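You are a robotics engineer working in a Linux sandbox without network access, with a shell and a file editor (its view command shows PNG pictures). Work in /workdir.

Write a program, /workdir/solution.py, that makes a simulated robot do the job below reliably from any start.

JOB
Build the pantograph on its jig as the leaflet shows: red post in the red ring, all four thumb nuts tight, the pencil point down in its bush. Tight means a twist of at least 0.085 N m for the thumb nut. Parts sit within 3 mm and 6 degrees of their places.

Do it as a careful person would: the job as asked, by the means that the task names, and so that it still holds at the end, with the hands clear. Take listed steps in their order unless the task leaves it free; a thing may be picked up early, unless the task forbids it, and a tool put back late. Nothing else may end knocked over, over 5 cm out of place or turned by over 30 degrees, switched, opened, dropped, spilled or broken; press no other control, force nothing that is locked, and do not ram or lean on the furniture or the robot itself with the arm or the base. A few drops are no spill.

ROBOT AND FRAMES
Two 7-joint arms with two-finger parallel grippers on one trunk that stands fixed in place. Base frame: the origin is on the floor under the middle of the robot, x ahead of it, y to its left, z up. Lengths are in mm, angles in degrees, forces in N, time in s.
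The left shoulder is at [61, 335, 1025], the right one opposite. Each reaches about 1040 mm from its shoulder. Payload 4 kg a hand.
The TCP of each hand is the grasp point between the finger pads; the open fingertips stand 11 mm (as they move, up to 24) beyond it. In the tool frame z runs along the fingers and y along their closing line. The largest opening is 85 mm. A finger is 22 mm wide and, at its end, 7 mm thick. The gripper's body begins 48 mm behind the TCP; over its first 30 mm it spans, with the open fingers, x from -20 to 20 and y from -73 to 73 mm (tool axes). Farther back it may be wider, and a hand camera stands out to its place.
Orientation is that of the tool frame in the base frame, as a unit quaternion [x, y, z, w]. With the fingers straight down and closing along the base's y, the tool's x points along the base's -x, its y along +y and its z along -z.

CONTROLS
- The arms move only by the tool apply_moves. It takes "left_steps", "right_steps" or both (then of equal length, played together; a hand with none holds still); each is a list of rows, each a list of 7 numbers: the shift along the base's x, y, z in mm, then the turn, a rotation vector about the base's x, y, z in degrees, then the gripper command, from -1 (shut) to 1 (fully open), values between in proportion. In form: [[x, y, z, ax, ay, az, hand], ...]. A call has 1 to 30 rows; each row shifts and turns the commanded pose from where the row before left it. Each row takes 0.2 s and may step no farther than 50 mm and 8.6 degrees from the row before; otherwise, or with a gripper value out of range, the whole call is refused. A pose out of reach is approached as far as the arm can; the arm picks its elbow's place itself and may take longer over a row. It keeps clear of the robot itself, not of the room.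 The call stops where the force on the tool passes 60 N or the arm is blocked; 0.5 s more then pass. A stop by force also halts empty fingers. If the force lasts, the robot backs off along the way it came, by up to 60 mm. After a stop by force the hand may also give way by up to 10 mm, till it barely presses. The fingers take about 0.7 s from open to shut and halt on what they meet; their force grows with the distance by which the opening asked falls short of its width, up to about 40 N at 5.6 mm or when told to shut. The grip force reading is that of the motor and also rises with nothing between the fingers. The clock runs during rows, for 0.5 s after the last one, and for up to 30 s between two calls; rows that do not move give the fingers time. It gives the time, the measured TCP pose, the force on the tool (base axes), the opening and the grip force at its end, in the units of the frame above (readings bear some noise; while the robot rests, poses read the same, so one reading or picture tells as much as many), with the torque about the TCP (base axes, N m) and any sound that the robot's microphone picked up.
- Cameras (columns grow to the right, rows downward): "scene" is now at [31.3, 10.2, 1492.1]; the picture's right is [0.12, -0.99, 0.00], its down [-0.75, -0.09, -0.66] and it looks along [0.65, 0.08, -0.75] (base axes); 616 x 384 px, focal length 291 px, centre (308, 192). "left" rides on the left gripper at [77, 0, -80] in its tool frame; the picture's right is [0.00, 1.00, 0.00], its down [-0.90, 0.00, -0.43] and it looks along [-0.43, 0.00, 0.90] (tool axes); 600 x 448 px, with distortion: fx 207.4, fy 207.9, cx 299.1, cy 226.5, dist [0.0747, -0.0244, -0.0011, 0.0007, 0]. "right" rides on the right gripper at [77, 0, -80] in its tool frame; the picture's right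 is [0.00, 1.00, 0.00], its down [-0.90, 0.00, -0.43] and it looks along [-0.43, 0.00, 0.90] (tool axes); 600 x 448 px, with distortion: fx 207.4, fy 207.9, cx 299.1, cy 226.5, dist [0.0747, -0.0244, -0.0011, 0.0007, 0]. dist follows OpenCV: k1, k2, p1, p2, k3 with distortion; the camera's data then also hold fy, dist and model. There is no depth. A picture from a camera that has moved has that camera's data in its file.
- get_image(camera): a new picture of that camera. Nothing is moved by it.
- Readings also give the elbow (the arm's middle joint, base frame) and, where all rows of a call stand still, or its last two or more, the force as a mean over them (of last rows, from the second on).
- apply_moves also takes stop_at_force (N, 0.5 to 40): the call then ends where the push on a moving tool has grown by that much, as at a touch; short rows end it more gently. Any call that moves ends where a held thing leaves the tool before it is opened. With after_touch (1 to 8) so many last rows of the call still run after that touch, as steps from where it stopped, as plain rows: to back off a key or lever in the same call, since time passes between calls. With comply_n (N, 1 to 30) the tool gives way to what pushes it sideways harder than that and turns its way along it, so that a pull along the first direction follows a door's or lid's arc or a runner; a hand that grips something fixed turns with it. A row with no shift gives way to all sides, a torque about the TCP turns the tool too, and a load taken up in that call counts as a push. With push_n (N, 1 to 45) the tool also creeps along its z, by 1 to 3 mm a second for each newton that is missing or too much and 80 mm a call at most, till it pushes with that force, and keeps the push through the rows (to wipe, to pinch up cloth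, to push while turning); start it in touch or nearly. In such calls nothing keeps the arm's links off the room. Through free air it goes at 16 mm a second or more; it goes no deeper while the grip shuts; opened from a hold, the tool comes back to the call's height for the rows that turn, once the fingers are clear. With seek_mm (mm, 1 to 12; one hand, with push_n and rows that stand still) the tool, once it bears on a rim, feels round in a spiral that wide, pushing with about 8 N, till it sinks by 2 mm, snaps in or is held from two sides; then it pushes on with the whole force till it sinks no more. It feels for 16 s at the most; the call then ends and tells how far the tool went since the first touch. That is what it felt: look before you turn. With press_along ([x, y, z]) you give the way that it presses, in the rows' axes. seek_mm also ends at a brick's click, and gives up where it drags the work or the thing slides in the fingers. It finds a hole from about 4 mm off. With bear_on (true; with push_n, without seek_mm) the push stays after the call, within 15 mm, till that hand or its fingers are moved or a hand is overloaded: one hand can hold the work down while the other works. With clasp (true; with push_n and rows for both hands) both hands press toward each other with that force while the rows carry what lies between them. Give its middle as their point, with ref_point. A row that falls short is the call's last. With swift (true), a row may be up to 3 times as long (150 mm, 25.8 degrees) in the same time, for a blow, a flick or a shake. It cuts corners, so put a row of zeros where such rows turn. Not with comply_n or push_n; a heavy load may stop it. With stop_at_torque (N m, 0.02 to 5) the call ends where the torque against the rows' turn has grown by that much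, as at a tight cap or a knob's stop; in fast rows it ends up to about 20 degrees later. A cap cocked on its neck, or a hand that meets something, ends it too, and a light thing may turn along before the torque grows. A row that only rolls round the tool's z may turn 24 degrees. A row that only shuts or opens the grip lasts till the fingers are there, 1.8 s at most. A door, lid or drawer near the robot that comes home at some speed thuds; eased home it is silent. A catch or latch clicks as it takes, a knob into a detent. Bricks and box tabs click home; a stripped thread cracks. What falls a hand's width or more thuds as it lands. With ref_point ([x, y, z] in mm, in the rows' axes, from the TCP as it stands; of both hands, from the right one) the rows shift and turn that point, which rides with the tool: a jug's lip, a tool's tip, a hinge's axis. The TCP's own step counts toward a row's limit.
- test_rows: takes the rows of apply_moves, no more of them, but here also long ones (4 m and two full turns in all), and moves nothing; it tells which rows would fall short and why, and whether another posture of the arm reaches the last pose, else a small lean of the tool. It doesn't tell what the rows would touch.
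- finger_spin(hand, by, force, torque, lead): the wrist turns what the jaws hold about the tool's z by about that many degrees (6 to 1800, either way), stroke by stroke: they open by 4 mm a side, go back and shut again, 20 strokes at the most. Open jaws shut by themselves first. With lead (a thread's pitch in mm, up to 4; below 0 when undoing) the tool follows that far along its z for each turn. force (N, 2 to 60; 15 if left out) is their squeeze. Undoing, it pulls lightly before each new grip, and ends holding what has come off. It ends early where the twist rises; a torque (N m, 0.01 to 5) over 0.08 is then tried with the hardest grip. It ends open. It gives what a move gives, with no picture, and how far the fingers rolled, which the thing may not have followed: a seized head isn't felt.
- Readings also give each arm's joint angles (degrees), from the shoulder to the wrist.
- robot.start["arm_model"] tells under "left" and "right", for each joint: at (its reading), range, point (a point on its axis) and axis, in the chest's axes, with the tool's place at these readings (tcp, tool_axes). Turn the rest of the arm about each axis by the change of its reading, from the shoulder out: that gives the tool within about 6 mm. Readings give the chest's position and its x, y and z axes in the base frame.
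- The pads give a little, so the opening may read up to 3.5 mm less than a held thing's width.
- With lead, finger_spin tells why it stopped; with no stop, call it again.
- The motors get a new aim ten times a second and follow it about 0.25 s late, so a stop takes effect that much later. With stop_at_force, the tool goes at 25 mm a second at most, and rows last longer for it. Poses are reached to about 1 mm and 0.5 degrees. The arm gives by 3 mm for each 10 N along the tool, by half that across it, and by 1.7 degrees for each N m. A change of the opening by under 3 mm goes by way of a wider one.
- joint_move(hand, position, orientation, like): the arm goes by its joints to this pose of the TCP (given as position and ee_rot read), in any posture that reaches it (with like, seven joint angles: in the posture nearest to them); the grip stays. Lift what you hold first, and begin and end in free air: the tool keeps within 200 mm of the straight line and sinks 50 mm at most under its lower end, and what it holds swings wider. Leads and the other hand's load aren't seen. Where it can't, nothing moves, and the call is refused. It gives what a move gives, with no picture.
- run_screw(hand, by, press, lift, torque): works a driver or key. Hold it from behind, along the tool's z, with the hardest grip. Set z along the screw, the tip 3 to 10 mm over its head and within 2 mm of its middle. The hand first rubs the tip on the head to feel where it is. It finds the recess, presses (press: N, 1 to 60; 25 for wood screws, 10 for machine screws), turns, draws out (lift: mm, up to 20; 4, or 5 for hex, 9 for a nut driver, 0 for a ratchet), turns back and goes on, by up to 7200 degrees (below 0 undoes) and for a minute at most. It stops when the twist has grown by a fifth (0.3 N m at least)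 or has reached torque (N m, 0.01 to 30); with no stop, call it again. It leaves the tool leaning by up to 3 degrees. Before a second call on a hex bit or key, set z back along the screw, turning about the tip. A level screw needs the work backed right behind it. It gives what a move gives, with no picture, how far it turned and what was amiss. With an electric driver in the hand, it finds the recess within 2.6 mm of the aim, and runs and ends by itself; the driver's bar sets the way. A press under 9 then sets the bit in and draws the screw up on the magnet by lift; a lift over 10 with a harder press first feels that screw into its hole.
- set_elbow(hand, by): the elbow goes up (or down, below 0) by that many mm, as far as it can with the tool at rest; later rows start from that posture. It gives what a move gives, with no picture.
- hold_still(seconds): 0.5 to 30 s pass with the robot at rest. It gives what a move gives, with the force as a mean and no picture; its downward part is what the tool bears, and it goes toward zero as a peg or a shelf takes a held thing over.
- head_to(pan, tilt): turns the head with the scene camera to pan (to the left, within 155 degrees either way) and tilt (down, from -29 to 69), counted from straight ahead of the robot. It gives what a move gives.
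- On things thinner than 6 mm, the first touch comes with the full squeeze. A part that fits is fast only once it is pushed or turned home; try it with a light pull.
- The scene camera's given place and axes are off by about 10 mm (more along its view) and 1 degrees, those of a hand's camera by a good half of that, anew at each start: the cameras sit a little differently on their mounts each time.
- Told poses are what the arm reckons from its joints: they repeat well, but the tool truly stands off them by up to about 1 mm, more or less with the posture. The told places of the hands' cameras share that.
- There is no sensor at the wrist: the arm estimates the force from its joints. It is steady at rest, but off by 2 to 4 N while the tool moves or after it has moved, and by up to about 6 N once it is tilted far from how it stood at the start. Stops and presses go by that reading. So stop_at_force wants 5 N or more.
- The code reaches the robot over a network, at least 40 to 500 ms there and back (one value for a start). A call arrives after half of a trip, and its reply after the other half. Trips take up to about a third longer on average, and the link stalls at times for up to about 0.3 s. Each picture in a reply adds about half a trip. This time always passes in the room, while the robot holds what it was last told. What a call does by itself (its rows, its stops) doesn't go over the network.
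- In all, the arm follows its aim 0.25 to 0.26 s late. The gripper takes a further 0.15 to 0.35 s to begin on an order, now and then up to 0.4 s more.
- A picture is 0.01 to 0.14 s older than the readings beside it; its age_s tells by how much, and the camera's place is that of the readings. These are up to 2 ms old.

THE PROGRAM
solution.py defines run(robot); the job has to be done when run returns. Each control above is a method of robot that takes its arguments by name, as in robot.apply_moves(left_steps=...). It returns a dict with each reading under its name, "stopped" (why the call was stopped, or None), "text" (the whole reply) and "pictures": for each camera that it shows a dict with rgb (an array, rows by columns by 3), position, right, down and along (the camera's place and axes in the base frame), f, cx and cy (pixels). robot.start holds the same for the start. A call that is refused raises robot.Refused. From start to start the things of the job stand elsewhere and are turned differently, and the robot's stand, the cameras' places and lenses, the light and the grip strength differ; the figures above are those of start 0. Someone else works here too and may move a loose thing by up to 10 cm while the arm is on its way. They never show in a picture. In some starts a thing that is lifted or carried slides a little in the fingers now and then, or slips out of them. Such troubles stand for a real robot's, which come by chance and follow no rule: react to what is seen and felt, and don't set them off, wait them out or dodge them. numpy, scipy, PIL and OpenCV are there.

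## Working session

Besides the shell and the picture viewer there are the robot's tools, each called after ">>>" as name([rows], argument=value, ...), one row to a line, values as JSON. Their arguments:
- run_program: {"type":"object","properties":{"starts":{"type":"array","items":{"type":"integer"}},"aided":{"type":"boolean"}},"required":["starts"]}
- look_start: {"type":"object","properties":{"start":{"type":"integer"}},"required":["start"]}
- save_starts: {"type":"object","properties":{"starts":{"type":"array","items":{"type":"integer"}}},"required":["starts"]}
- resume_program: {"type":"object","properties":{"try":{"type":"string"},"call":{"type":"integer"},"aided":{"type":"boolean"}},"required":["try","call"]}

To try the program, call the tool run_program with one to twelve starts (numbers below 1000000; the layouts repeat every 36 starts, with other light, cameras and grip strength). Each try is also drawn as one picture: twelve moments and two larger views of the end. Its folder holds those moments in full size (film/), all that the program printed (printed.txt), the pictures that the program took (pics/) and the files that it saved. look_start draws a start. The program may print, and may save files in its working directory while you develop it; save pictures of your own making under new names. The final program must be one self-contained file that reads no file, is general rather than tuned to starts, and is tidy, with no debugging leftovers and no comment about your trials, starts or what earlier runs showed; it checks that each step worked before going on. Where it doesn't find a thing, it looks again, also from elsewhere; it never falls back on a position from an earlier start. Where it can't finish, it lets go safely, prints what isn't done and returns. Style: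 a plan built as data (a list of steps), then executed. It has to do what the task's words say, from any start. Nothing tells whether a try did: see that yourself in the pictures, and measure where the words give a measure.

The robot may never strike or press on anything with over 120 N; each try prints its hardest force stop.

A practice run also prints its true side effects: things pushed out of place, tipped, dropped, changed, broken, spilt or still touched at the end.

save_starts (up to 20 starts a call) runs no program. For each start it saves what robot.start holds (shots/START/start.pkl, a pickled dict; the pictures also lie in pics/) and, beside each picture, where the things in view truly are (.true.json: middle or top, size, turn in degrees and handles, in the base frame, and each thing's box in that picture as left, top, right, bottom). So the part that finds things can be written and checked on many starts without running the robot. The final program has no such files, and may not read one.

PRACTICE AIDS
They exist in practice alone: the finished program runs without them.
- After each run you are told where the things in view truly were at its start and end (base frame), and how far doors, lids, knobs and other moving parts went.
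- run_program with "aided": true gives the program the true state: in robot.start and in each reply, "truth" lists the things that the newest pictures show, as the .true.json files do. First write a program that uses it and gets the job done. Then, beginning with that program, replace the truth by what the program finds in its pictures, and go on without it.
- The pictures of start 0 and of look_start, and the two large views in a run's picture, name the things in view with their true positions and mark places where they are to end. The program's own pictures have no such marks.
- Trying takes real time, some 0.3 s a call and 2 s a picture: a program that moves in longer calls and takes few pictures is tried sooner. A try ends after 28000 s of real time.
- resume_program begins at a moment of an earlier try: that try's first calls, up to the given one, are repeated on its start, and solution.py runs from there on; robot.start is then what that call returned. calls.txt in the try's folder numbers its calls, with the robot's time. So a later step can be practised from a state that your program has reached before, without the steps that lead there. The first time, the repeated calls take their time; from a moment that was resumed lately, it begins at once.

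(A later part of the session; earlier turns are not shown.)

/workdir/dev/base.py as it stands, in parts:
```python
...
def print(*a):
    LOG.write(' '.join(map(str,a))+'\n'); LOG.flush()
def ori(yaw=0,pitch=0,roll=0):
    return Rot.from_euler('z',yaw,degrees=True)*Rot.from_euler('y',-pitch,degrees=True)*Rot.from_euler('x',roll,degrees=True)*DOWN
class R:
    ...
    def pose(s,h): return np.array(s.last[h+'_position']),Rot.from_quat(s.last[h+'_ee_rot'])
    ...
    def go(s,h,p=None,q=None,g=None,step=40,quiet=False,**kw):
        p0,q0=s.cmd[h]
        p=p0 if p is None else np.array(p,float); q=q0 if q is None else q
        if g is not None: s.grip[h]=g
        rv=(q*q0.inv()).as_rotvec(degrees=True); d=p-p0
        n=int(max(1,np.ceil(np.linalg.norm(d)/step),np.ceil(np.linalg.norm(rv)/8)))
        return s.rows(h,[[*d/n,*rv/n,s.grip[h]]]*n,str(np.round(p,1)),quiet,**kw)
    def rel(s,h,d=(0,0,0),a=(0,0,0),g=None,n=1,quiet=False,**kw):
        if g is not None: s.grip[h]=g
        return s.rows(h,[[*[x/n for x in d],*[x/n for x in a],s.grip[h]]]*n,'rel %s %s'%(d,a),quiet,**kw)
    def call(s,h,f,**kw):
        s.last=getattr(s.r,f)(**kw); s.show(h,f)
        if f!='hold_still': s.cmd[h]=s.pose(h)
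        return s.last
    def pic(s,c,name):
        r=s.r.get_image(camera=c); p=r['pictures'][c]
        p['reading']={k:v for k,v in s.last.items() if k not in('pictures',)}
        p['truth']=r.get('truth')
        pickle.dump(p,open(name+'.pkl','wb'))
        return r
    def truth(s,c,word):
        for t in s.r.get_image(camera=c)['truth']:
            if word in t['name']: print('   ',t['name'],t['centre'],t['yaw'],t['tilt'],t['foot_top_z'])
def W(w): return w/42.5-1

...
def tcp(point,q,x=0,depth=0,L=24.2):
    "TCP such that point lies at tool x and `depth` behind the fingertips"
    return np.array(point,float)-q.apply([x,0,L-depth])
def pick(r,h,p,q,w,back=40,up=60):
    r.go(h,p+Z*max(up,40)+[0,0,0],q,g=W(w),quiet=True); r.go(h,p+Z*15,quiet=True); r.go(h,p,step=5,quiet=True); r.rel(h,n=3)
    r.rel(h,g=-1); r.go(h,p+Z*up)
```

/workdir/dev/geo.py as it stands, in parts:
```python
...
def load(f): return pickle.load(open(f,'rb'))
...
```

>>> run_program(starts=[0], aided=true)

```text
start 0: the program ran to its end; ended at 158 s after 89 calls; force stops 0; side effects: none; picture: runs/008_start0/film.png
truly, at the start (base frame, mm): black post middle [697.0, -283.0, 758.0], turned -75.0 degrees; black post middle [814.0, -196.0, 758.0], turned -178.0 degrees; black post middle [618.0, -70.0, 758.0], turned -61.0 degrees; red tracer post middle [617.0, -266.0, 742.0], turned -170.0 degrees; plain long bar middle [696.0, 370.0, 752.0], turned -173.0 degrees; short bar middle [701.0, 324.0, 752.0], turned -173.0 degrees; short bar middle [706.0, 278.0, 752.0], turned -173.0 degrees; long bar with bush middle [698.0, 416.0, 759.0], turned -173.0 degrees; short yellow pencil middle [784.0, -158.0, 782.0], turned -89.0 degrees; thumb nut middle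 [585.0, -135.0, 761.0], turned -89.0 degrees; thumb nut middle [635.0, -134.0, 761.0], turned -89.0 degrees; thumb nut middle [685.0, -133.0, 761.0], turned -89.0 degrees; thumb nut middle [735.0, -132.0, 761.0], turned -89.0 degrees; fittings board middle [685.0, -158.0, 748.0], turned -89.0 degrees
truly, at the end (base frame, mm): black post middle [685.0, 19.0, 762.0], turned -90.0 degrees; black post middle [762.0, 13.0, 776.0], turned -177.0 degrees; black post middle [684.0, 124.0, 762.0], turned -90.0 degrees; red tracer post middle [599.0, 71.0, 762.0], turned -90.0 degrees; plain long bar middle [696.0, 370.0, 752.0], turned -173.0 degrees; short bar middle [701.0, 324.0, 752.0], turned -173.0 degrees; short bar middle [706.0, 278.0, 752.0], turned -173.0 degrees; long bar with bush middle [698.0, 416.0, 759.0], turned -173.0 degrees; short yellow pencil middle [784.0, -158.0, 782.0], turned -89.0 degrees; thumb nut middle [585.0, -135.0, 761.0], turned -89.0 degrees; thumb nut middle [635.0, -134.0, 761.0], turned -89.0 degrees; thumb nut middle [685.0, -133.0, 761.0], turned -89.0 degrees; thumb nut middle [735.0, -132.0, 761.0], turned -89.0 degrees; bar rest middle [698.0, 347.0, 742.0], turned -83.0 degrees; fittings board middle [685.0, -158.0, 748.0], turned -89.0 degrees
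```

```bash
cd /workdir; cat $(ls -d runs/* | tail -1)/log.txt | sed 's/rel (0, 0, 0) (0, 0, 0)/0/; s/the commanded pose is now the measured one//'
```

```text
{'stopped': None, 'text': 'left hand would fall short: row 1, 3 (row 1: joint 4 at its end (1 is at the shoulder); short by 29.0 mm and 0.0 degrees; another posture of the arm reaches the last pose)', 'left hand would fall short': 'row 1, 3 (row 1: joint 4 at its end (1 is at the shoulder); short by 29.0 mm and 0.0 degrees; another posture of the arm reaches the last pose)', 'truth': [{'name': 'black post', 'centre': [697.0, -283.0, 758.0], 'size': [14.0, 14.0, 46.0], 'yaw': -75.0, 'tilt': 0, 'foot_top_z': [735.0, 780.0]}, {'name': 'black post', 'centre': [814.0, -196.0, 758.0], 'size': [14.0, 14.0, 46.0], 'yaw': -178.0, 'tilt': 0, 'foot_top_z': [735.0, 781.0]}, {'name': 'black post', 'centre': [618.0, -70.0, 758.0], 'size': [14.0, 14.0, 46.0], 'yaw': -61.0, 'tilt': 0, 'foot_top_z': [735.0, 780.0]}, {'name': 'red tracer post', 'centre': [617.0, -266.0, 742.0], 'size': [14.0, 14.0, 46.0], 'yaw': -170.0, 'tilt': 90, 'foot_top_z': [735.0, 749.0]}, {'name': 'plain long bar', 'centre': [696.0, 370.0, 752.0], 'size': [220.0, 20.0, 6.0], 'yaw': -173.0, 'tilt': 0, 'foot_top_z': [749.0, 755.0]}, {'name': 'short bar', 'centre': [701.0, 324.0, 752.0], 'size': [120.0, 20.0, 6.0], 'yaw': -173.0, 'tilt': 0, 'foot_top_z': [749.0, 755.0]}, {'name': 'short bar', 'centre': [706.0, 278.0, 752.0], 'size': [120.0, 20.0, 6.0], 'yaw': -173.0, 'tilt': 0, 'foot_top_z': [749.0, 755.0]}, {'name': 'long bar with bush', 'centre': [698.0, 416.0, 759.0], 'size': [220.0, 20.0, 20.0], 'yaw': -173.0, 'tilt': 0, 'foot_top_z': [749.0, 769.0]}, {'name': 'short yellow pencil', 'centre': [784.0, -158.0, 782.0], 'size': [8.0, 8.0, 85.0], 'yaw': -89.0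, 'tilt': 3, 'foot_top_z': [740.0, 825.0]}, {'name': 'thumb nut', 'centre': [585.0, -135.0, 761.0], 'size': [21.0, 21.0, 12.0], 'yaw': -89.0, 'tilt': 0, 'foot_top_z': [755.0, 767.0]}, {'name': 'thumb nut', 'centre': [635.0, -134.0, 761.0], 'size': [21.0, 21.0, 12.0], 'yaw': -89.0, 'tilt': 0, 'foot_top_z': [755.0, 767.0]}, {'name': 'thumb nut', 'centre': [685.0, -133.0, 761.0], 'size': [21.0, 21.0, 12.0], 'yaw': -89.0, 'tilt': 0, 'foot_top_z': [755.0, 767.0]}, {'name': 'thumb nut', 'centre': [735.0, -132.0, 761.0], 'size': [21.0, 21.0, 12.0], 'yaw': -89.0, 'tilt': 0, 'foot_top_z': [755.0, 767.0]}, {'name': 'fittings board', 'centre': [685.0, -158.0, 748.0], 'size': [90.0, 240.0, 26.0], 'yaw': -89.0, 'tilt': 0, 'foot_top_z': [735.0, 761.0]}]}
0 l t 6.2 [618.0, -70.2, 783.9] 28.8 0.2 -0.2 F [1.0, 1.2, -1.1] Tz -0.15 w 24.4 0.1
0 l t 7.8 [618.1, -70.1, 783.7] 28.8 0.2 -0.2 F [1.3, 1.1, -1.0] Tz -0.13 w 7.3 39.5
[618.  -70.  843.7] l t 8.9 [618.0, -70.3, 844.1] 28.7 0.1 -0.1 F [0.8, 1.5, -1.4] Tz -0.07 w 7.3 39.2
    black post [697.0, -283.0, 758.0] -75.0 0 [735.0, 780.0]
    black post [814.0, -196.0, 758.0] -178.0 0 [735.0, 781.0]
    black post [618.0, -71.0, 818.0] -61.0 1 [795.0, 841.0]
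0 l t 14.7 [685.3, 124.1, 801.9] 0.1 -0.0 0.1 F [0.4, 0.1, -0.3] Tz -0.19 w 7.3 39.2
0 l t 25.4 [681.7, 124.6, 788.2] 0.2 -2.2 -0.0 F [0.8, 0.5, -0.8] Tz -0.19 w 7.3 39.3 the left tool went since the first touch: [-3.2, 0.7, 0.4] stopped in row 2 (left hand): it sank and bears again, or is held from two sides; 
seated err [-3.1  0.3  0.5]
0 l t 26.7 [681.6, 124.3, 788.2] 0.1 -2.2 -0.0 F [1.1, 0.8, -1.1] Tz -0.18 w 26.1 0.2
[681.7 124.6 848.2] l t 27.8 [681.2, 124.1, 848.3] 0.2 -2.2 -0.0 F [0.7, 0.6, -2.9] Tz -0.05 w 26.1 0.0
    black post [697.0, -283.0, 758.0] -75.0 0 [735.0, 780.0]
    black post [814.0, -196.0, 758.0] -178.0 0 [735.0, 781.0]
    black post [684.0, 124.0, 762.0] -90.0 0 [739.0, 784.0]
    red tracer post [617.0, -266.0, 742.0] -170.0 90 [735.0, 749.0]
0 r t 38.4 [697.0, -283.2, 774.7] 15.2 0.0 0.0 F [-1.3, -0.1, -0.2] Tz 0.05 w 30.0 0.0
0 r t 39.9 [696.9, -283.2, 774.7] 15.2 0.0 0.0 F [-1.3, 0.1, -0.2] Tz 0.04 w 13.9 39.5
[ 697.  -283.   834.7] r t 41.0 [696.3, -282.7, 835.0] 15.3 0.0 0.0 F [0.0, -0.1, -1.6] Tz 0.10 w 13.9 40.0
0 r t 46.9 [684.8, 18.3, 792.8] 0.1 0.0 0.0 F [0.9, 1.0, 0.2] Tz -0.02 w 13.9 39.4
0 r t 50.5 [684.5, 18.4, 778.6] 0.0 0.0 -0.2 F [0.1, -0.7, 0.8] Tz 0.18 w 13.9 39.8 the right tool went since the first touch: [-0.1, -0.3, -7.1] stopped in row 2 (right hand): it sank and bears again, or is held from two sides; 
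seated err [-0.3  0.1 -0.1]
0 r t 52.0 [684.6, 18.6, 778.6] 0.0 0.0 -0.2 F [0.4, -0.6, 0.2] Tz 0.16 w 26.1 0.2
[684.5  18.4 838.6] r t 53.2 [685.0, 18.1, 838.2] 0.0 0.0 -0.2 F [-0.1, -0.4, -0.9] Tz 0.15 w 26.1 0.1
    black post [685.0, 19.0, 762.0] -90.0 0 [739.0, 784.0]
    black post [814.0, -196.0, 758.0] -178.0 0 [735.0, 781.0]
    black post [684.0, 124.0, 762.0] -90.0 0 [739.0, 784.0]
    red tracer post [617.0, -266.0, 742.0] -170.0 90 [735.0, 749.0]
0 r t 61.5 [811.4, -194.0, 786.2] -35.2 -24.7 0.1 F [-0.6, 1.0, -1.3] Tz 0.03 w 24.1 0.0
0 r t 63.0 [811.3, -194.0, 786.1] -35.2 -24.7 0.1 F [-0.6, 0.8, -1.3] Tz 0.04 w 7.3 39.3
[ 810.8 -193.8  886.4] r t 64.3 [810.9, -193.5, 885.7] -35.2 -24.8 0.2 F [0.0, -1.5, -3.3] Tz 0.03 w 7.3 39.6
    black post [685.0, 19.0, 762.0] -90.0 0 [739.0, 784.0]
    black post [814.0, -195.0, 858.0] -178.0 1 [835.0, 881.0]
    black post [684.0, 124.0, 762.0] -90.0 0 [739.0, 784.0]
0 r t 72.2 [759.4, 18.0, 859.2] -37.2 -25.6 1.1 F [-1.2, 0.7, -1.3] Tz 0.06 w 7.3 39.2
0 r t 93.3 [758.7, 14.8, 803.8] -38.3 -25.9 1.6 F [0.3, -1.7, 7.7] Tz 0.04 w 7.3 39.8 the right tool went since the first touch: [-1.7, -2.9, -0.3]
seated err [ -7.8  -58.84  13.41]
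0 r t 95.0 [758.6, 14.9, 803.9] -38.3 -25.9 1.6 F [-1.1, -0.2, -0.2] Tz 0.04 w 26.1 0.1
[758.7  14.8 863.8] r t 96.1 [755.0, 15.7, 855.3] -37.2 -25.4 1.3 F [-0.9, 0.3, -2.0] Tz 0.04 w 26.1 0.1
    black post [685.0, 19.0, 762.0] -90.0 0 [739.0, 784.0]
    black post [762.0, 13.0, 776.0] -177.0 0 [753.0, 799.0]
    black post [684.0, 124.0, 762.0] -90.0 0 [739.0, 784.0]
    red tracer post [617.0, -266.0, 742.0] -170.0 90 [735.0, 749.0]
0 r t 104.2 [616.4, -258.4, 761.4] -80.0 0.2 -0.1 F [-0.2, 0.8, -0.8] Tz -0.11 w 30.0 0.1
0 r t 105.7 [616.3, -258.4, 761.4] -80.0 0.2 -0.1 F [0.0, 0.8, -0.7] Tz -0.11 w 13.9 40.0
[ 615.6 -258.1  821.2] r t 106.8 [615.5, -258.3, 820.8] -80.0 0.2 -0.1 F [0.2, 0.6, -2.9] Tz 0.02 w 13.9 39.8
    red tracer post [617.0, -266.0, 802.0] -170.0 90 [794.0, 809.0]
0 r t 113.5 [610.5, 16.2, 780.0] -179.7 0.3 0.0 F [-0.9, 0.6, 0.4] Tz 0.04 w 13.9 40.0
0 r t 115.1 [610.4, 16.2, 780.0] -179.7 0.3 0.0 F [-1.0, 0.6, 0.4] Tz 0.01 w 29.7 0.0
[610.   16.3 839.7] r t 116.2 [610.5, 16.1, 840.0] -179.7 0.3 0.0 F [-0.7, 0.8, 0.0] Tz 0.18 w 29.7 0.2
    red tracer post [603.0, 16.0, 760.0] 90.0 90 [753.0, 767.0]
0 r t 129.4 [588.9, 16.0, 778.8] 0.0 -45.0 0.0 F [-0.8, 0.7, -1.7] Tz 0.11 w 29.7 0.1
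0 r t 130.9 [588.9, 16.0, 778.9] 0.0 -45.0 0.0 F [-0.9, 0.7, -1.6] Tz 0.08 w 13.9 39.8
[588.4  16.3 838.9] r t 132.1 [588.9, 15.8, 839.2] -0.1 -45.0 0.1 F [0.6, 0.5, -0.8] Tz -0.06 w 13.9 39.7
    red tracer post [603.0, 16.0, 820.0] 91.0 90 [813.0, 827.0]
[588.4  16.3 868.9] r t 139.3 [588.8, 15.8, 868.5] -179.7 45.0 0.1 F [-0.7, 0.7, -3.1] Tz -0.09 w 13.9 40.0
0 r t 143.6 [582.0, 70.9, 789.5] -179.6 45.0 0.0 F [-1.0, 0.2, -0.3] Tz 0.01 w 13.9 39.6
0 r t 147.7 [579.9, 71.2, 777.8] 179.9 45.5 -0.2 F [0.4, 0.1, 0.5] Tz -0.17 w 13.9 40.0 the right tool went since the first touch: [-1.9, 0.2, -5.1] stopped in row 2 (right hand): it sank and bears again, or is held from two sides; 
seated err [-1.21 -0.08  2.47]
    red tracer post [599.0, 71.0, 765.0] -90.0 1 [742.0, 787.0]
0 r t 149.5 [579.9, 71.2, 777.7] -180.0 45.5 0.0 F [0.1, -0.4, -0.8] Tz -0.13 w 26.7 0.1
[579.9  71.2 837.8] r t 151.4 [580.0, 71.3, 837.3] -180.0 45.5 0.0 F [-1.4, -0.3, -0.9] Tz -0.07 w 26.7 0.0
    black post [685.0, 19.0, 762.0] -90.0 0 [739.0, 784.0]
    black post [762.0, 13.0, 776.0] -177.0 0 [753.0, 799.0]
    black post [684.0, 124.0, 762.0] -90.0 0 [739.0, 784.0]
    red tracer post [599.0, 71.0, 762.0] -90.0 0 [739.0, 784.0]
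[ 480. -300. 1000.] r t 158.3 [479.6, -300.8, 998.7] -0.1 -0.2 0.3 F [-0.8, 0.1, -1.6] Tz 0.02 w 26.7 0.1
```

```bash
cd /workdir; cat dev/base.py > solution.py; cat >> solution.py <<'E'
RING=np.array([600,71.3,753]); A=RING+[169.6,0,0]; LP=RING+[84.8,53,0]; RP=RING+[84.8,-53,0]
def insert(r,h,p,q,name,word,hover=14,push=10,w=32):
    r.go(h,p+Z*60,q,quiet=True); r.go(h,p+Z*(hover+8),quiet=True); r.go(h,p+Z*hover,step=4,quiet=True); r.rel(h,n=3); r.pic(h,name)
    r.rel(h,(0,0,-hover-3),n=10,stop_at_force=7)
    if r.pose(h)[0][2]-p[2]>2:
        r.pic(h,name+'s')
        r.rel(h,n=2,push_n=push,seek_mm=3,press_along=[0,0,-1])
    print('seated err',r.pose(h)[0]-p)
    r.rel(h,g=W(w)); r.go(h,r.cmd[h][0]+Z*60,quiet=True); r.truth(h,word)
def run(robot):
    r=R(robot)
    h='left'
    q=ori(3,20); r.go(h,[700,50,880],q,quiet=True); pick(r,h,tcp([762,13,753+17],q,x=5),q,30)
    q=ori(0,20); insert(r,h,tcp(A+Z*3,q,x=5),q,'c0','black')
    r.go(h,[660,300,860],ori(90),quiet=True)
    for name,src,dst,yaw,z,off in(('plain',[696,370],LP,148,9,0),('short',[706,278],(RING+RP)/2,148,9,0),('short',[701,324],(RING+LP)/2,212,15,0),('bush',[698,416],RP,212,15,35)):
        q=ori(187); r.go(h,[*src,840],q,quiet=True); r.pic(h,name+'%d_above'%z)
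        pick(r,h,tcp([*src,750],q,x=off),q,36); r.truth(h,name)
        q=ori(yaw); insert(r,h,tcp(dst+Z*(z+1),q,x=off),q,name+'%d'%z,name,hover=27)
    r.go(h,[600,300,900],ori(90),quiet=True)
    h='right'
    q=ori(-90); r.go(h,[585,-135,850],q,quiet=True); pick(r,h,tcp([585,-135,758],q),q,34); r.pic(h,'n0')
    p=tcp(RING+Z*(21+3),q)
    r.go(h,p+Z*40,quiet=True);r.go(h,p+Z*14,step=6,quiet=True); r.rel(h,n=3); r.pic(h,'n1')
    r.rel(h,(0,0,-12),n=12,stop_at_force=6); print('above seat',r.pose(h)[0]-p); r.truth(h,'nut')
E
```

```text
(no output)
```

>>> resume_program(try="runs/008_start0", call=89, aided=true)

```text
start 0: the program ran to its end; ended at 314 s after 106 calls; force stops 0; side effects: pg nut0 is still touched; picture: runs/009_start0/film.png
truly, at the start (base frame, mm): black post middle [697.0, -283.0, 758.0], turned -75.0 degrees; black post middle [814.0, -196.0, 758.0], turned -178.0 degrees; black post middle [618.0, -70.0, 758.0], turned -61.0 degrees; red tracer post middle [617.0, -266.0, 742.0], turned -170.0 degrees; plain long bar middle [696.0, 370.0, 752.0], turned -173.0 degrees; short bar middle [701.0, 324.0, 752.0], turned -173.0 degrees; short bar middle [706.0, 278.0, 752.0], turned -173.0 degrees; long bar with bush middle [698.0, 416.0, 759.0], turned -173.0 degrees; short yellow pencil middle [784.0, -158.0, 782.0], turned -89.0 degrees; thumb nut middle [585.0, -135.0, 761.0], turned -89.0 degrees; thumb nut middle [635.0, -134.0, 761.0], turned -89.0 degrees; thumb nut middle [685.0, -133.0, 761.0], turned -89.0 degrees; thumb nut middle [735.0, -132.0, 761.0], turned -89.0 degrees; fittings board middle [685.0, -158.0, 748.0], turned -89.0 degrees
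truly, at the end (base frame, mm): black post middle [685.0, 18.0, 762.0], turned -90.0 degrees; black post middle [770.0, 71.0, 762.0], turned -180.0 degrees; black post middle [685.0, 124.0, 762.0], turned -90.0 degrees; red tracer post middle [600.0, 72.0, 762.0], turned -90.0 degrees; plain long bar middle [685.0, 125.0, 766.0], turned 148.0 degrees; short bar middle [642.0, 98.0, 772.0], turned -149.0 degrees; short bar middle [643.0, 45.0, 766.0], turned 148.0 degrees; long bar with bush middle [685.0, 19.0, 779.0], turned -148.0 degrees; short yellow pencil middle [784.0, -158.0, 782.0], turned -89.0 degrees; thumb nut middle [600.0, 72.0, 788.0], turned -89.0 degrees; thumb nut middle [635.0, -134.0, 761.0], turned -89.0 degrees; thumb nut middle [685.0, -133.0, 761.0], turned -89.0 degrees; thumb nut middle [735.0, -132.0, 761.0], turned -89.0 degrees; bar rest middle [698.0, 347.0, 742.0], turned -83.0 degrees; fittings board middle [685.0, -158.0, 748.0], turned -89.0 degrees; leaflet middle [919.0, 106.0, 868.0], turned -90.0 degrees
```

```bash
cd /workdir; cat > dev/lg.sh <<'E'
cat $(ls -d runs/* | tail -1)/log.txt | sed 's/rel (0, 0, 0) (0, 0, 0)/0/; s/the commanded pose is now the measured one//; s/the force on the tool changed by.*/FORCE/; s/it sank and bears again.*/SANK/'
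E
sh dev/lg.sh
```

```text
0 l t 167.2 [758.5, 13.0, 794.5] 3.2 -20.1 0.2 F [1.4, -0.3, -0.9] Tz -0.19 w 29.7 0.2
0 l t 168.6 [758.5, 13.0, 794.4] 3.2 -20.1 0.2 F [1.4, -0.5, -1.1] Tz -0.15 w 13.9 40.1
[758.4  12.8 854.5] l t 169.8 [758.6, 12.7, 854.5] 3.1 -19.8 0.0 F [0.4, 0.0, -0.7] Tz -0.06 w 13.9 39.3
0 l t 176.1 [766.6, 71.2, 794.4] 0.1 -20.0 -0.1 F [-0.5, 1.4, -0.6] Tz -0.12 w 13.9 40.4
rel (0, 0, -17) (0, 0, 0) l t 178.9 [765.7, 71.4, 786.9] 0.1 -20.0 -0.1 F [0.0, -0.4, -0.1] Tz -0.19 w 13.9 39.6 stopped in row 9 (left hand): FORCE
0 l t 187.1 [763.5, 71.6, 780.4] 0.4 -22.8 0.1 F [1.4, 1.5, -1.0] Tz -0.15 w 13.9 40.0 the left tool went since the first touch: [-2.2, 0.4, 0.1] stopped in row 2 (left hand): SANK
seated err [-2.52  0.3  -0.05]
0 l t 188.6 [763.4, 71.4, 780.3] 0.4 -22.8 0.1 F [1.1, 0.7, -1.5] Tz -0.17 w 32.0 0.0
    black post [685.0, 19.0, 762.0] -90.0 0 [739.0, 784.0]
    black post [769.0, 71.0, 762.0] -180.0 0 [739.0, 784.0]
    black post [684.0, 124.0, 762.0] -90.0 0 [739.0, 784.0]
0 l t 202.7 [696.8, 370.2, 774.0] -172.9 0.1 0.0 F [-0.4, 0.3, -0.1] Tz -0.19 w 36.0 0.0
0 l t 204.0 [695.8, 370.2, 774.3] -172.9 0.1 0.0 F [0.0, 0.4, -0.4] Tz -0.08 w 20.5 39.3
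[696.  370.  834.2] l t 205.2 [695.9, 370.1, 834.5] -172.9 0.0 0.0 F [-0.4, 1.3, -1.5] Tz -0.09 w 20.5 40.1
    plain long bar [696.0, 370.0, 812.0] -173.0 1 [809.0, 815.0]
0 l t 211.3 [684.4, 124.0, 814.0] 148.0 -0.0 -0.1 F [-0.7, 0.4, -0.9] Tz -0.22 w 20.5 40.1
rel (0, 0, -30) (0, 0, 0) l t 214.4 [684.9, 124.3, 788.3] 148.0 0.3 -0.1 F [-2.7, 0.5, 4.9] Tz -0.28 w 20.5 39.9
seated err [0.1 0.  1.1]
0 l t 216.1 [684.8, 124.4, 788.2] 148.0 0.4 0.0 F [0.4, -0.5, -0.9] Tz -0.23 w 32.3 0.0
    plain long bar [685.0, 124.0, 766.0] 148.0 0 [763.0, 769.0]
0 l t 225.2 [706.0, 277.9, 774.1] -173.0 0.2 -0.1 F [-0.7, -0.6, -0.4] Tz -0.13 w 36.3 0.1
0 l t 226.7 [706.0, 277.9, 773.9] -173.0 0.2 -0.1 F [-0.5, -0.7, -0.1] Tz -0.12 w 20.1 39.7
[706.  278.  834.2] l t 227.8 [706.0, 277.8, 833.8] -173.0 0.2 -0.1 F [1.6, 1.1, -1.0] Tz -0.09 w 20.1 39.6
    short bar [701.0, 324.0, 752.0] -173.0 0 [749.0, 755.0]
    short bar [707.0, 278.0, 812.0] -173.0 0 [809.0, 815.0]
    short yellow pencil [784.0, -158.0, 782.0] -89.0 3 [740.0, 825.0]
0 l t 233.8 [642.3, 45.2, 814.4] 148.1 0.1 -0.4 F [-0.3, 0.8, -1.8] Tz -0.19 w 20.1 40.3
rel (0, 0, -30) (0, 0, 0) l t 236.9 [642.6, 44.8, 788.1] 148.1 0.2 -0.4 F [-3.0, 1.9, 4.9] Tz -0.21 w 20.1 39.4
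seated err [0.2 0.  0.9]
0 l t 238.6 [642.5, 45.0, 788.1] 148.1 0.3 -0.3 F [-0.5, 0.8, -1.1] Tz -0.20 w 32.7 0.0
    short bar [701.0, 324.0, 752.0] -173.0 0 [749.0, 755.0]
    short bar [643.0, 45.0, 766.0] 148.0 0 [763.0, 769.0]
    short yellow pencil [784.0, -158.0, 782.0] -89.0 3 [740.0, 825.0]
0 l t 248.0 [701.1, 324.0, 774.4] -173.1 0.1 -0.1 F [-1.6, 0.5, -0.6] Tz -0.22 w 36.0 0.1
0 l t 249.3 [701.1, 324.0, 774.3] -173.1 0.1 -0.1 F [-1.7, 0.4, -0.1] Tz -0.22 w 20.1 39.8
[701.  324.  834.2] l t 250.4 [700.3, 324.2, 834.0] -173.1 0.1 -0.2 F [-0.8, 1.4, -0.9] Tz -0.19 w 20.1 40.2
    short bar [701.0, 324.0, 812.0] -173.0 0 [809.0, 815.0]
    short bar [643.0, 45.0, 766.0] 148.0 0 [763.0, 769.0]
    short yellow pencil [784.0, -158.0, 782.0] -89.0 3 [740.0, 825.0]
0 l t 256.4 [642.3, 97.7, 820.3] -148.1 0.1 -0.1 F [0.1, 0.9, -0.2] Tz -0.22 w 20.1 40.1
rel (0, 0, -30) (0, 0, 0) l t 259.4 [642.7, 97.3, 794.2] -148.2 0.0 -0.1 F [-1.9, 1.3, 5.5] Tz -0.22 w 20.1 40.3
seated err [ 0.3 -0.5  1. ]
0 l t 261.2 [642.5, 97.4, 794.1] -148.1 0.0 -0.1 F [0.1, 0.5, -1.1] Tz -0.23 w 32.0 0.1
    short bar [642.0, 97.0, 772.0] -148.0 0 [769.0, 775.0]
    short bar [643.0, 45.0, 766.0] 148.0 0 [763.0, 769.0]
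    short yellow pencil [784.0, -158.0, 782.0] -89.0 3 [740.0, 825.0]
0 l t 271.0 [663.1, 411.4, 774.2] -173.0 0.0 -0.5 F [0.2, 0.0, -1.3] Tz -0.16 w 35.6 0.0
0 l t 272.4 [663.0, 411.4, 774.3] -173.0 0.0 -0.5 F [-0.1, 0.2, -1.1] Tz -0.17 w 20.1 40.4
[663.3 411.7 834.2] l t 273.5 [663.6, 411.5, 834.4] -173.0 -0.1 -0.4 F [0.8, 0.0, -2.6] Tz -0.19 w 20.1 40.3
    long bar with bush [699.0, 416.0, 819.0] -173.0 0 [809.0, 829.0]
0 l t 282.0 [655.7, 0.1, 820.5] -148.2 0.0 -0.1 F [0.3, 0.7, -1.2] Tz -0.22 w 20.1 39.8
rel (0, 0, -30) (0, 0, 0) l t 285.1 [655.3, -0.1, 794.0] -148.2 0.0 -0.1 F [-1.5, 1.2, 5.1] Tz -0.21 w 20.1 40.3
seated err [0.18 0.15 0.8 ]
0 l t 286.8 [655.0, 0.0, 793.9] -148.2 -0.1 -0.1 F [0.5, 0.1, -1.1] Tz -0.18 w 32.0 0.1
    long bar with bush [685.0, 19.0, 779.0] -148.0 0 [769.0, 789.0]
0 r t 301.8 [585.2, -135.7, 783.6] -90.3 0.0 0.0 F [-0.9, -0.3, -0.6] Tz 0.02 w 34.3 0.1
0 r t 303.3 [585.2, -135.7, 783.9] -90.3 0.0 0.0 F [-0.8, -0.3, -0.2] Tz 0.04 w 20.8 40.4
[ 585.  -135.   842.2] r t 305.1 [585.0, -134.5, 843.1] -90.3 0.0 0.0 F [0.0, -0.3, 1.0] Tz 0.04 w 20.8 40.0
0 r t 310.6 [600.5, 71.5, 815.6] -90.3 0.0 0.0 F [-0.6, -0.7, 0.3] Tz 0.02 w 20.8 39.6
rel (0, 0, -12) (0, 0, 0) r t 313.7 [600.0, 71.2, 810.5] -90.2 -0.1 -0.2 F [-1.3, -0.7, 1.2] Tz 0.09 w 20.8 39.8 stopped in row 10 (right hand): FORCE
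above seat [ 0.  -0.1  9.3]
    thumb nut [600.0, 72.0, 788.0] -89.0 1 [782.0, 794.0]
    thumb nut [635.0, -134.0, 761.0] -89.0 0 [755.0, 767.0]
    thumb nut [685.0, -133.0, 761.0] -89.0 0 [755.0, 767.0]
    thumb nut [735.0, -132.0, 761.0] -89.0 0 [755.0, 767.0]
```

```bash
cd /workdir; tail -2 runs/009_start0/calls.txt; cat dev/base.py > solution.py; cat >> solution.py <<'E'
RING=np.array([600,71.3,753]); A=RING+[169.6,0,0]; LP=RING+[84.8,53,0]; RP=RING+[84.8,-53,0]
def nut(r,h,xy):
    for t in r.r.get_image(camera=h)['truth']:
        if 'nut' in t['name'] and np.hypot(*(np.array(t['centre'][:2])-xy[:2]))<20: print('   ',{k:v for k,v in t.items() if k not in('box','size','name')})
def run(robot):
    r=R(robot); h='right'
    for i in range(8):
        L=r.call(h,'finger_spin',hand=h,by=360 if i<2 else 720,lead=1,torque=0.11); print('j7',L[h+'_joint angles'][6]); nut(r,h,RING)
        if L['stopped']: break
    r.grip[h]=W(32); r.rel(h,(0,0,40)); r.pic(h,'n2')
    q=ori(-90); r.go(h,[635,-134,850],q,quiet=True); pick(r,h,tcp([635,-134,758],q),q,34)
    p=tcp(RP+Z*(22+3),q)
    r.go(h,p+Z*40,quiet=True);r.go(h,p+Z*14,step=6,quiet=True); r.rel(h,n=3)
    r.rel(h,(0,0,-12),n=12,stop_at_force=6); print('above seat',r.pose(h)[0]-p); nut(r,h,RP)
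    r.rel(h,g=W(30)); nut(r,h,RP)
    for i in range(3):
        r.rel(h,g=W(19)); r.rel(h,(0,0,-.3),(0,0,-96),n=4); r.rel(h,g=W(30)); nut(r,h,RP); r.rel(h,a=(0,0,96),n=4)
E
```

```text
194 313.7 s apply_moves
195 313.9 s get_image
```

>>> resume_program(try="runs/009_start0", call=195, aided=true)

```text
start 0: the program ran to its end; ended at 543 s after 41 calls; force stops 0; side effects: none; picture: runs/010_start0/film.png
truly, at the start (base frame, mm): black post middle [697.0, -283.0, 758.0], turned -75.0 degrees; black post middle [814.0, -196.0, 758.0], turned -178.0 degrees; black post middle [618.0, -70.0, 758.0], turned -61.0 degrees; red tracer post middle [617.0, -266.0, 742.0], turned -170.0 degrees; plain long bar middle [696.0, 370.0, 752.0], turned -173.0 degrees; short bar middle [701.0, 324.0, 752.0], turned -173.0 degrees; short bar middle [706.0, 278.0, 752.0], turned -173.0 degrees; long bar with bush middle [698.0, 416.0, 759.0], turned -173.0 degrees; short yellow pencil middle [784.0, -158.0, 782.0], turned -89.0 degrees; thumb nut middle [585.0, -135.0, 761.0], turned -89.0 degrees; thumb nut middle [635.0, -134.0, 761.0], turned -89.0 degrees; thumb nut middle [685.0, -133.0, 761.0], turned -89.0 degrees; thumb nut middle [735.0, -132.0, 761.0], turned -89.0 degrees; fittings board middle [685.0, -158.0, 748.0], turned -89.0 degrees
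truly, at the end (base frame, mm): black post middle [685.0, 18.0, 762.0], turned -90.0 degrees; black post middle [770.0, 71.0, 762.0], turned -180.0 degrees; black post middle [685.0, 124.0, 762.0], turned -90.0 degrees; red tracer post middle [600.0, 71.0, 762.0], turned -93.0 degrees; plain long bar middle [685.0, 125.0, 766.0], turned 148.0 degrees; short bar middle [642.0, 97.0, 772.0], turned -148.0 degrees; short bar middle [642.0, 45.0, 766.0], turned 148.0 degrees; long bar with bush middle [685.0, 19.0, 779.0], turned -148.0 degrees; short yellow pencil middle [784.0, -158.0, 782.0], turned -89.0 degrees; thumb nut middle [600.0, 71.0, 782.0], turned -90.0 degrees; thumb nut middle [657.0, -65.0, 745.0], turned 0.0 degrees; thumb nut middle [685.0, -133.0, 761.0], turned -89.0 degrees; thumb nut middle [735.0, -132.0, 761.0], turned -89.0 degrees; fittings board middle [685.0, -158.0, 748.0], turned -89.0 degrees; bar rest middle [698.0, 347.0, 742.0], turned -83.0 degrees; leaflet middle [919.0, 106.0, 868.0], turned -90.0 degrees
```

```bash
cd /workdir; sh dev/lg.sh
```

```text
finger_spin r t 336.2 [599.4, 70.2, 809.7] 89.8 -0.2 -0.3 F [-0.3, 0.0, 0.3] Tz 0.02 w 31.7 0.0 fingers rolled: 360.0 strokes: 3
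j7 -122.5
    {'centre': [599.0, 72.0, 787.0], 'yaw': -88.0, 'tilt': 0, 'foot_top_z': [781.0, 793.0]}
finger_spin r t 368.5 [599.7, 70.6, 809.3] 89.7 -0.0 -0.3 F [0.3, 0.7, -0.2] Tz 0.12 w 31.7 0.0 fingers rolled: 360.0 strokes: 3
j7 -120.1
    {'centre': [600.0, 71.0, 786.0], 'yaw': -86.0, 'tilt': 0, 'foot_top_z': [780.0, 792.0]}
finger_spin r t 427.1 [599.2, 70.2, 807.2] 90.0 -0.2 -0.5 F [-0.1, 0.6, 1.0] Tz -0.07 w 31.7 0.1 fingers rolled: 720.0 strokes: 5
j7 -118.8
    {'centre': [600.0, 71.0, 784.0], 'yaw': -82.0, 'tilt': 0, 'foot_top_z': [778.0, 790.0]}
finger_spin r t 485.4 [599.2, 70.9, 806.3] 89.9 -0.2 -0.8 F [-0.3, 0.5, -0.3] Tz 0.25 w 31.7 0.1 fingers rolled: 720.0 strokes: 5
j7 -118.7
    {'centre': [600.0, 71.0, 782.0], 'yaw': -77.0, 'tilt': 0, 'foot_top_z': [776.0, 788.0]}
finger_spin r t 498.1 [599.3, 70.8, 806.3] 76.9 -0.2 -0.7 F [-0.4, -1.2, 0.4] Tz 0.08 w 31.4 0.1 fingers rolled: 2.0 strokes: 2 stopped: the twist at the wrist rose to the torque asked for
j7 -130.8
    {'centre': [600.0, 71.0, 782.0], 'yaw': -90.0, 'tilt': 0, 'foot_top_z': [776.0, 788.0]}
rel (0, 0, 40) (0, 0, 0) r t 499.4 [598.9, 70.2, 846.3] 76.9 -0.2 -0.7 F [-0.3, 0.0, -0.8] Tz 0.02 w 31.4 0.1
0 r t 508.8 [635.2, -133.9, 782.1] -0.5 -0.5 -0.5 F [-1.1, -1.0, 0.3] Tz 0.16 w 34.3 0.0
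0 r t 510.1 [635.2, -133.9, 782.1] -0.5 -0.5 -0.5 F [-1.2, -0.9, 0.0] Tz 0.18 w 20.8 39.7
[ 635.  -134.   842.2] r t 511.2 [634.4, -133.7, 842.5] -0.5 -0.5 -0.5 F [-0.1, -0.2, -0.5] Tz 0.15 w 20.8 39.6
0 r t 514.8 [658.6, -57.7, 841.6] 0.0 -0.5 -0.3 F [-0.9, 0.1, -0.6] Tz 0.06 w 20.8 40.4
rel (0, 0, -12) (0, 0, 0) r t 517.9 [659.2, -57.9, 829.5] 0.0 -0.5 -0.3 F [-0.9, 0.9, -0.5] Tz 0.04 w 20.8 39.8
above seat [-25.6 -76.2  27.3]
0 r t 520.0 [659.3, -57.6, 829.8] 0.0 -0.5 -0.3 F [-1.4, 0.9, -0.5] Tz 0.11 w 29.7 0.0
0 r t 521.7 [659.3, -57.6, 829.8] 0.0 -0.5 -0.3 F [-1.3, 1.0, -0.5] Tz 0.11 w 18.8 0.0
rel (0, 0, -0.3) (0, 0, -96) r t 522.6 [658.9, -57.5, 829.6] -0.6 -0.3 -0.3 F [-1.0, 0.8, -0.4] Tz 0.09 w 18.8 0.1 right hand out of reach, approached as far as the arm can: row 1 (row 1: joint 7 at its end (1 is at the shoulder); short by 0.0 mm and 24.0 degrees)
0 r t 524.0 [659.0, -57.6, 829.5] -0.6 -0.3 -0.3 F [-0.9, 0.9, -0.7] Tz 0.11 w 29.7 0.2
rel (0, 0, 0) (0, 0, 96) r t 526.7 [658.9, -57.2, 829.1] 95.8 -0.6 -0.1 F [-0.6, 0.2, -0.1] Tz 0.16 w 29.7 0.1
0 r t 527.9 [658.7, -57.1, 830.1] 95.6 -0.6 -0.1 F [-0.8, 0.3, -0.4] Tz 0.16 w 18.8 0.0
rel (0, 0, -0.3) (0, 0, -96) r t 530.4 [658.8, -57.5, 828.6] -0.8 -0.5 -0.2 F [0.1, -0.5, 0.0] Tz -0.01 w 18.8 0.0
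0 r t 531.7 [658.8, -57.4, 828.9] -0.6 -0.5 -0.1 F [-0.1, -0.3, 0.5] Tz 0.03 w 29.7 0.0
rel (0, 0, 0) (0, 0, 96) r t 534.6 [658.6, -57.1, 829.8] 95.4 -0.4 -0.3 F [-0.9, -0.1, -0.3] Tz 0.09 w 29.7 0.1
0 r t 536.0 [658.8, -57.1, 829.1] 95.4 -0.6 -0.3 F [-0.7, 0.0, -0.4] Tz 0.09 w 18.8 0.0
rel (0, 0, -0.3) (0, 0, -96) r t 538.4 [658.9, -57.8, 829.2] -1.0 -0.6 -0.2 F [-1.2, -0.4, 0.6] Tz -0.02 w 18.8 0.0
0 r t 539.7 [659.0, -57.8, 829.2] -0.8 -0.6 -0.2 F [-1.1, -0.3, 0.9] Tz -0.03 w 29.7 0.0
rel (0, 0, 0) (0, 0, 96) r t 542.7 [658.9, -57.9, 829.2] 95.6 -0.6 -0.1 F [-0.4, 0.5, -0.6] Tz -0.05 w 29.7 0.1
```

```bash
cd /workdir; cat > dev/t4.py <<'E'
import sys;sys.path.insert(0,'dev')
from geo import *
import glob
np.set_printoptions(precision=1,suppress=True,linewidth=200)
am=load('shots/0/start.pkl')['arm_model']
def fk(h,q):
    m=am[h]; T=np.eye(4); pts=[]
    for i in range(7):
        a=np.array(m['axis'][i]);a/=np.linalg.norm(a);p=np.array(m['point'][i]); R=Rot.from_rotvec(a*np.radians(q[i]-m['at'][i])).as_matrix()
        pts.append(T[:3,:3]@p+T[:3,3])
        J=np.eye(4);J[:3,:3]=R;J[:3,3]=p-R@p;T=T@J
    return np.array(pts)+[0,0,1024.8],T[:3,:3]@m['tcp']+T[:3,3]+[0,0,1024.8]
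u=lambda v:v/np.linalg.norm(v)
for f in sorted(glob.glob('runs/00[689]*/*.pkl')):
    p=load(f); L=p.get('reading')
    if not L or '_g' in f: continue
    for h in('left','right'):
        if np.linalg.norm(np.array(L[h+'_position'])-p['position'])>130: continue
        q=L[h+'_joint angles']; pts,t=fk(h,q)
        R=Rot.from_quat(L[h+'_ee_rot']).as_matrix(); P=np.array(L[h+'_position'])
        S=np.array([60,330*(1 if h=='left' else -1),1024.8]); W=P-309.5*R[:,2]; E=pts[3]; a=u(W-S); up=u(np.array([0,0,1])-a*a[2]); sd=np.cross(up,a)
        sw=np.degrees(np.arctan2((E-S)@sd,(E-S)@up))
        fo=u(W-E); a6=u(np.cross(fo,R[:,2])); j7=np.degrees(np.arctan2(a6@R[:,0],a6@R[:,1]))
        print(f[5:8],h[0],P,'d %.0f sw %.0f j6 %.0f j7 %.0f'%(np.linalg.norm(W-S),sw,np.degrees(np.arccos(fo@R[:,2])),j7),np.array(q))
E
python3 dev/t4.py | awk 'NR%2==0'
```

```text
006 l [680.9 105.4 821. ] d 668 sw 24 j6 73 j7 -32 [ 11.3  62.2 -24.5  49.1  22.7  72.3 149.4]
006 l [680.4  50.  820.5] d 690 sw 14 j6 76 j7 -90 [ 20.5  64.6 -12.4  40.5  11.6  76.   91. ]
006 l [680.9 105.5 820.8] d 699 sw 4 j6 84 j7 -119 [25.7 66.6 -0.7 36.5 13.9 83.9 61.6]
006 l [639.7 106.3 850. ] d 637 sw -8 j6 68 j7 164 [ 26.6  52.4  12.3  60.9 -10.1  67.8 -15.2]
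006 l [659.6 106.2 849.4] d 616 sw 24 j6 56 j7 -101 [ -3.5  55.3 -26.7  66.2  -3.5  56.4  80.6]
006 l [679.  106.1 830.5] d 545 sw 8 j6 31 j7 -54 [ 19.2  46.3  -9.1  85.2  34.5  30.1 128.5]
006 l [679.7 105.3 830.2] d 635 sw 31 j6 58 j7 -15 [ -5.1  61.  -33.4  60.3   5.   58.5 166.5]
006 r [661.5  45.1 914.2] d 735 sw -76 j6 105 j7 33 [ 31.8  74.6 -42.6   1.1  42.4 104.3 147.5]
006 r [662.9  61.5 890.9] d 735 sw -72 j6 102 j7 38 [ 32.7  76.3 -41.8   1.8  41.8 101.4 143.4]
006 r [679.9  56.2 822.7] d 735 sw -73 j6 97 j7 97 [ 31.6  81.7 -30.8   1.1  30.5  96.8  84.1]
006 r [672.6  68.2 828. ] d 735 sw -66 j6 97 j7 115 [ 33.   81.1 -29.6   1.6  30.1  96.8  65.8]
006 r [640.5 105.8 809.9] d 650 sw -9 j6 52 j7 -122 [ 39.   59.9  -8.2  56.1  25.7  52.  -56.3]
006 r [658.3 106.  843.2] d 735 sw -76 j6 96 j7 94 [ 25.4  82.6 -54.9   2.2  29.5  94.9  87.1]
006 r [681.2 106.2 830.5] d 698 sw -71 j6 72 j7 44 [ 12.2  78.9 -71.6  35.4  50.2  71.2 137.1]
006 r [673.2 104.8 821.5] d 735 sw -80 j6 93 j7 36 [ 32.4  82.4 -65.    2.3  58.7  92.1 144.8]
008 r [684.8  18.3 792.8] d 720 sw -46 j6 86 j7 39 [ 22.6  77.3 -43.1  23.   41.9  85.6 142. ]
008 r [588.9  15.8 839.2] d 466 sw 13 j6 21 j7 130 [ 60.9  45.7  19.7 103.4  85.   19.3  49.8]
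009 l [655.7   0.1 820.5] d 689 sw -6 j6 75 j7 122 [ 31.8  63.8   9.6  41.2  -8.8  75.6 -57.1]
009 l [766.6  71.2 794.4] d 657 sw 29 j6 53 j7 -47 [ 12.4  65.3 -29.4  53.3  44.3  52.2 134.4]
009 r [ 585.  -134.5  843.1] d 575 sw -35 j6 65 j7 138 [ -1.4  52.7 -43.4  77.   37.2  64.7  43.4]
009 l [684.4 124.  814. ] d 665 sw 6 j6 69 j7 -169 [16.8 60.  -3.9 51.   3.7 69.  12.1]
009 l [642.3  97.7 820.3] d 636 sw -6 j6 64 j7 130 [ 25.9  54.9   9.5  61.3  -8.4  64.5 -48.6]
009 l [642.3  45.2 814.4] d 655 sw 6 j6 67 j7 -178 [24.6 58.5 -4.  54.4  4.1 67.1  3.6]
```

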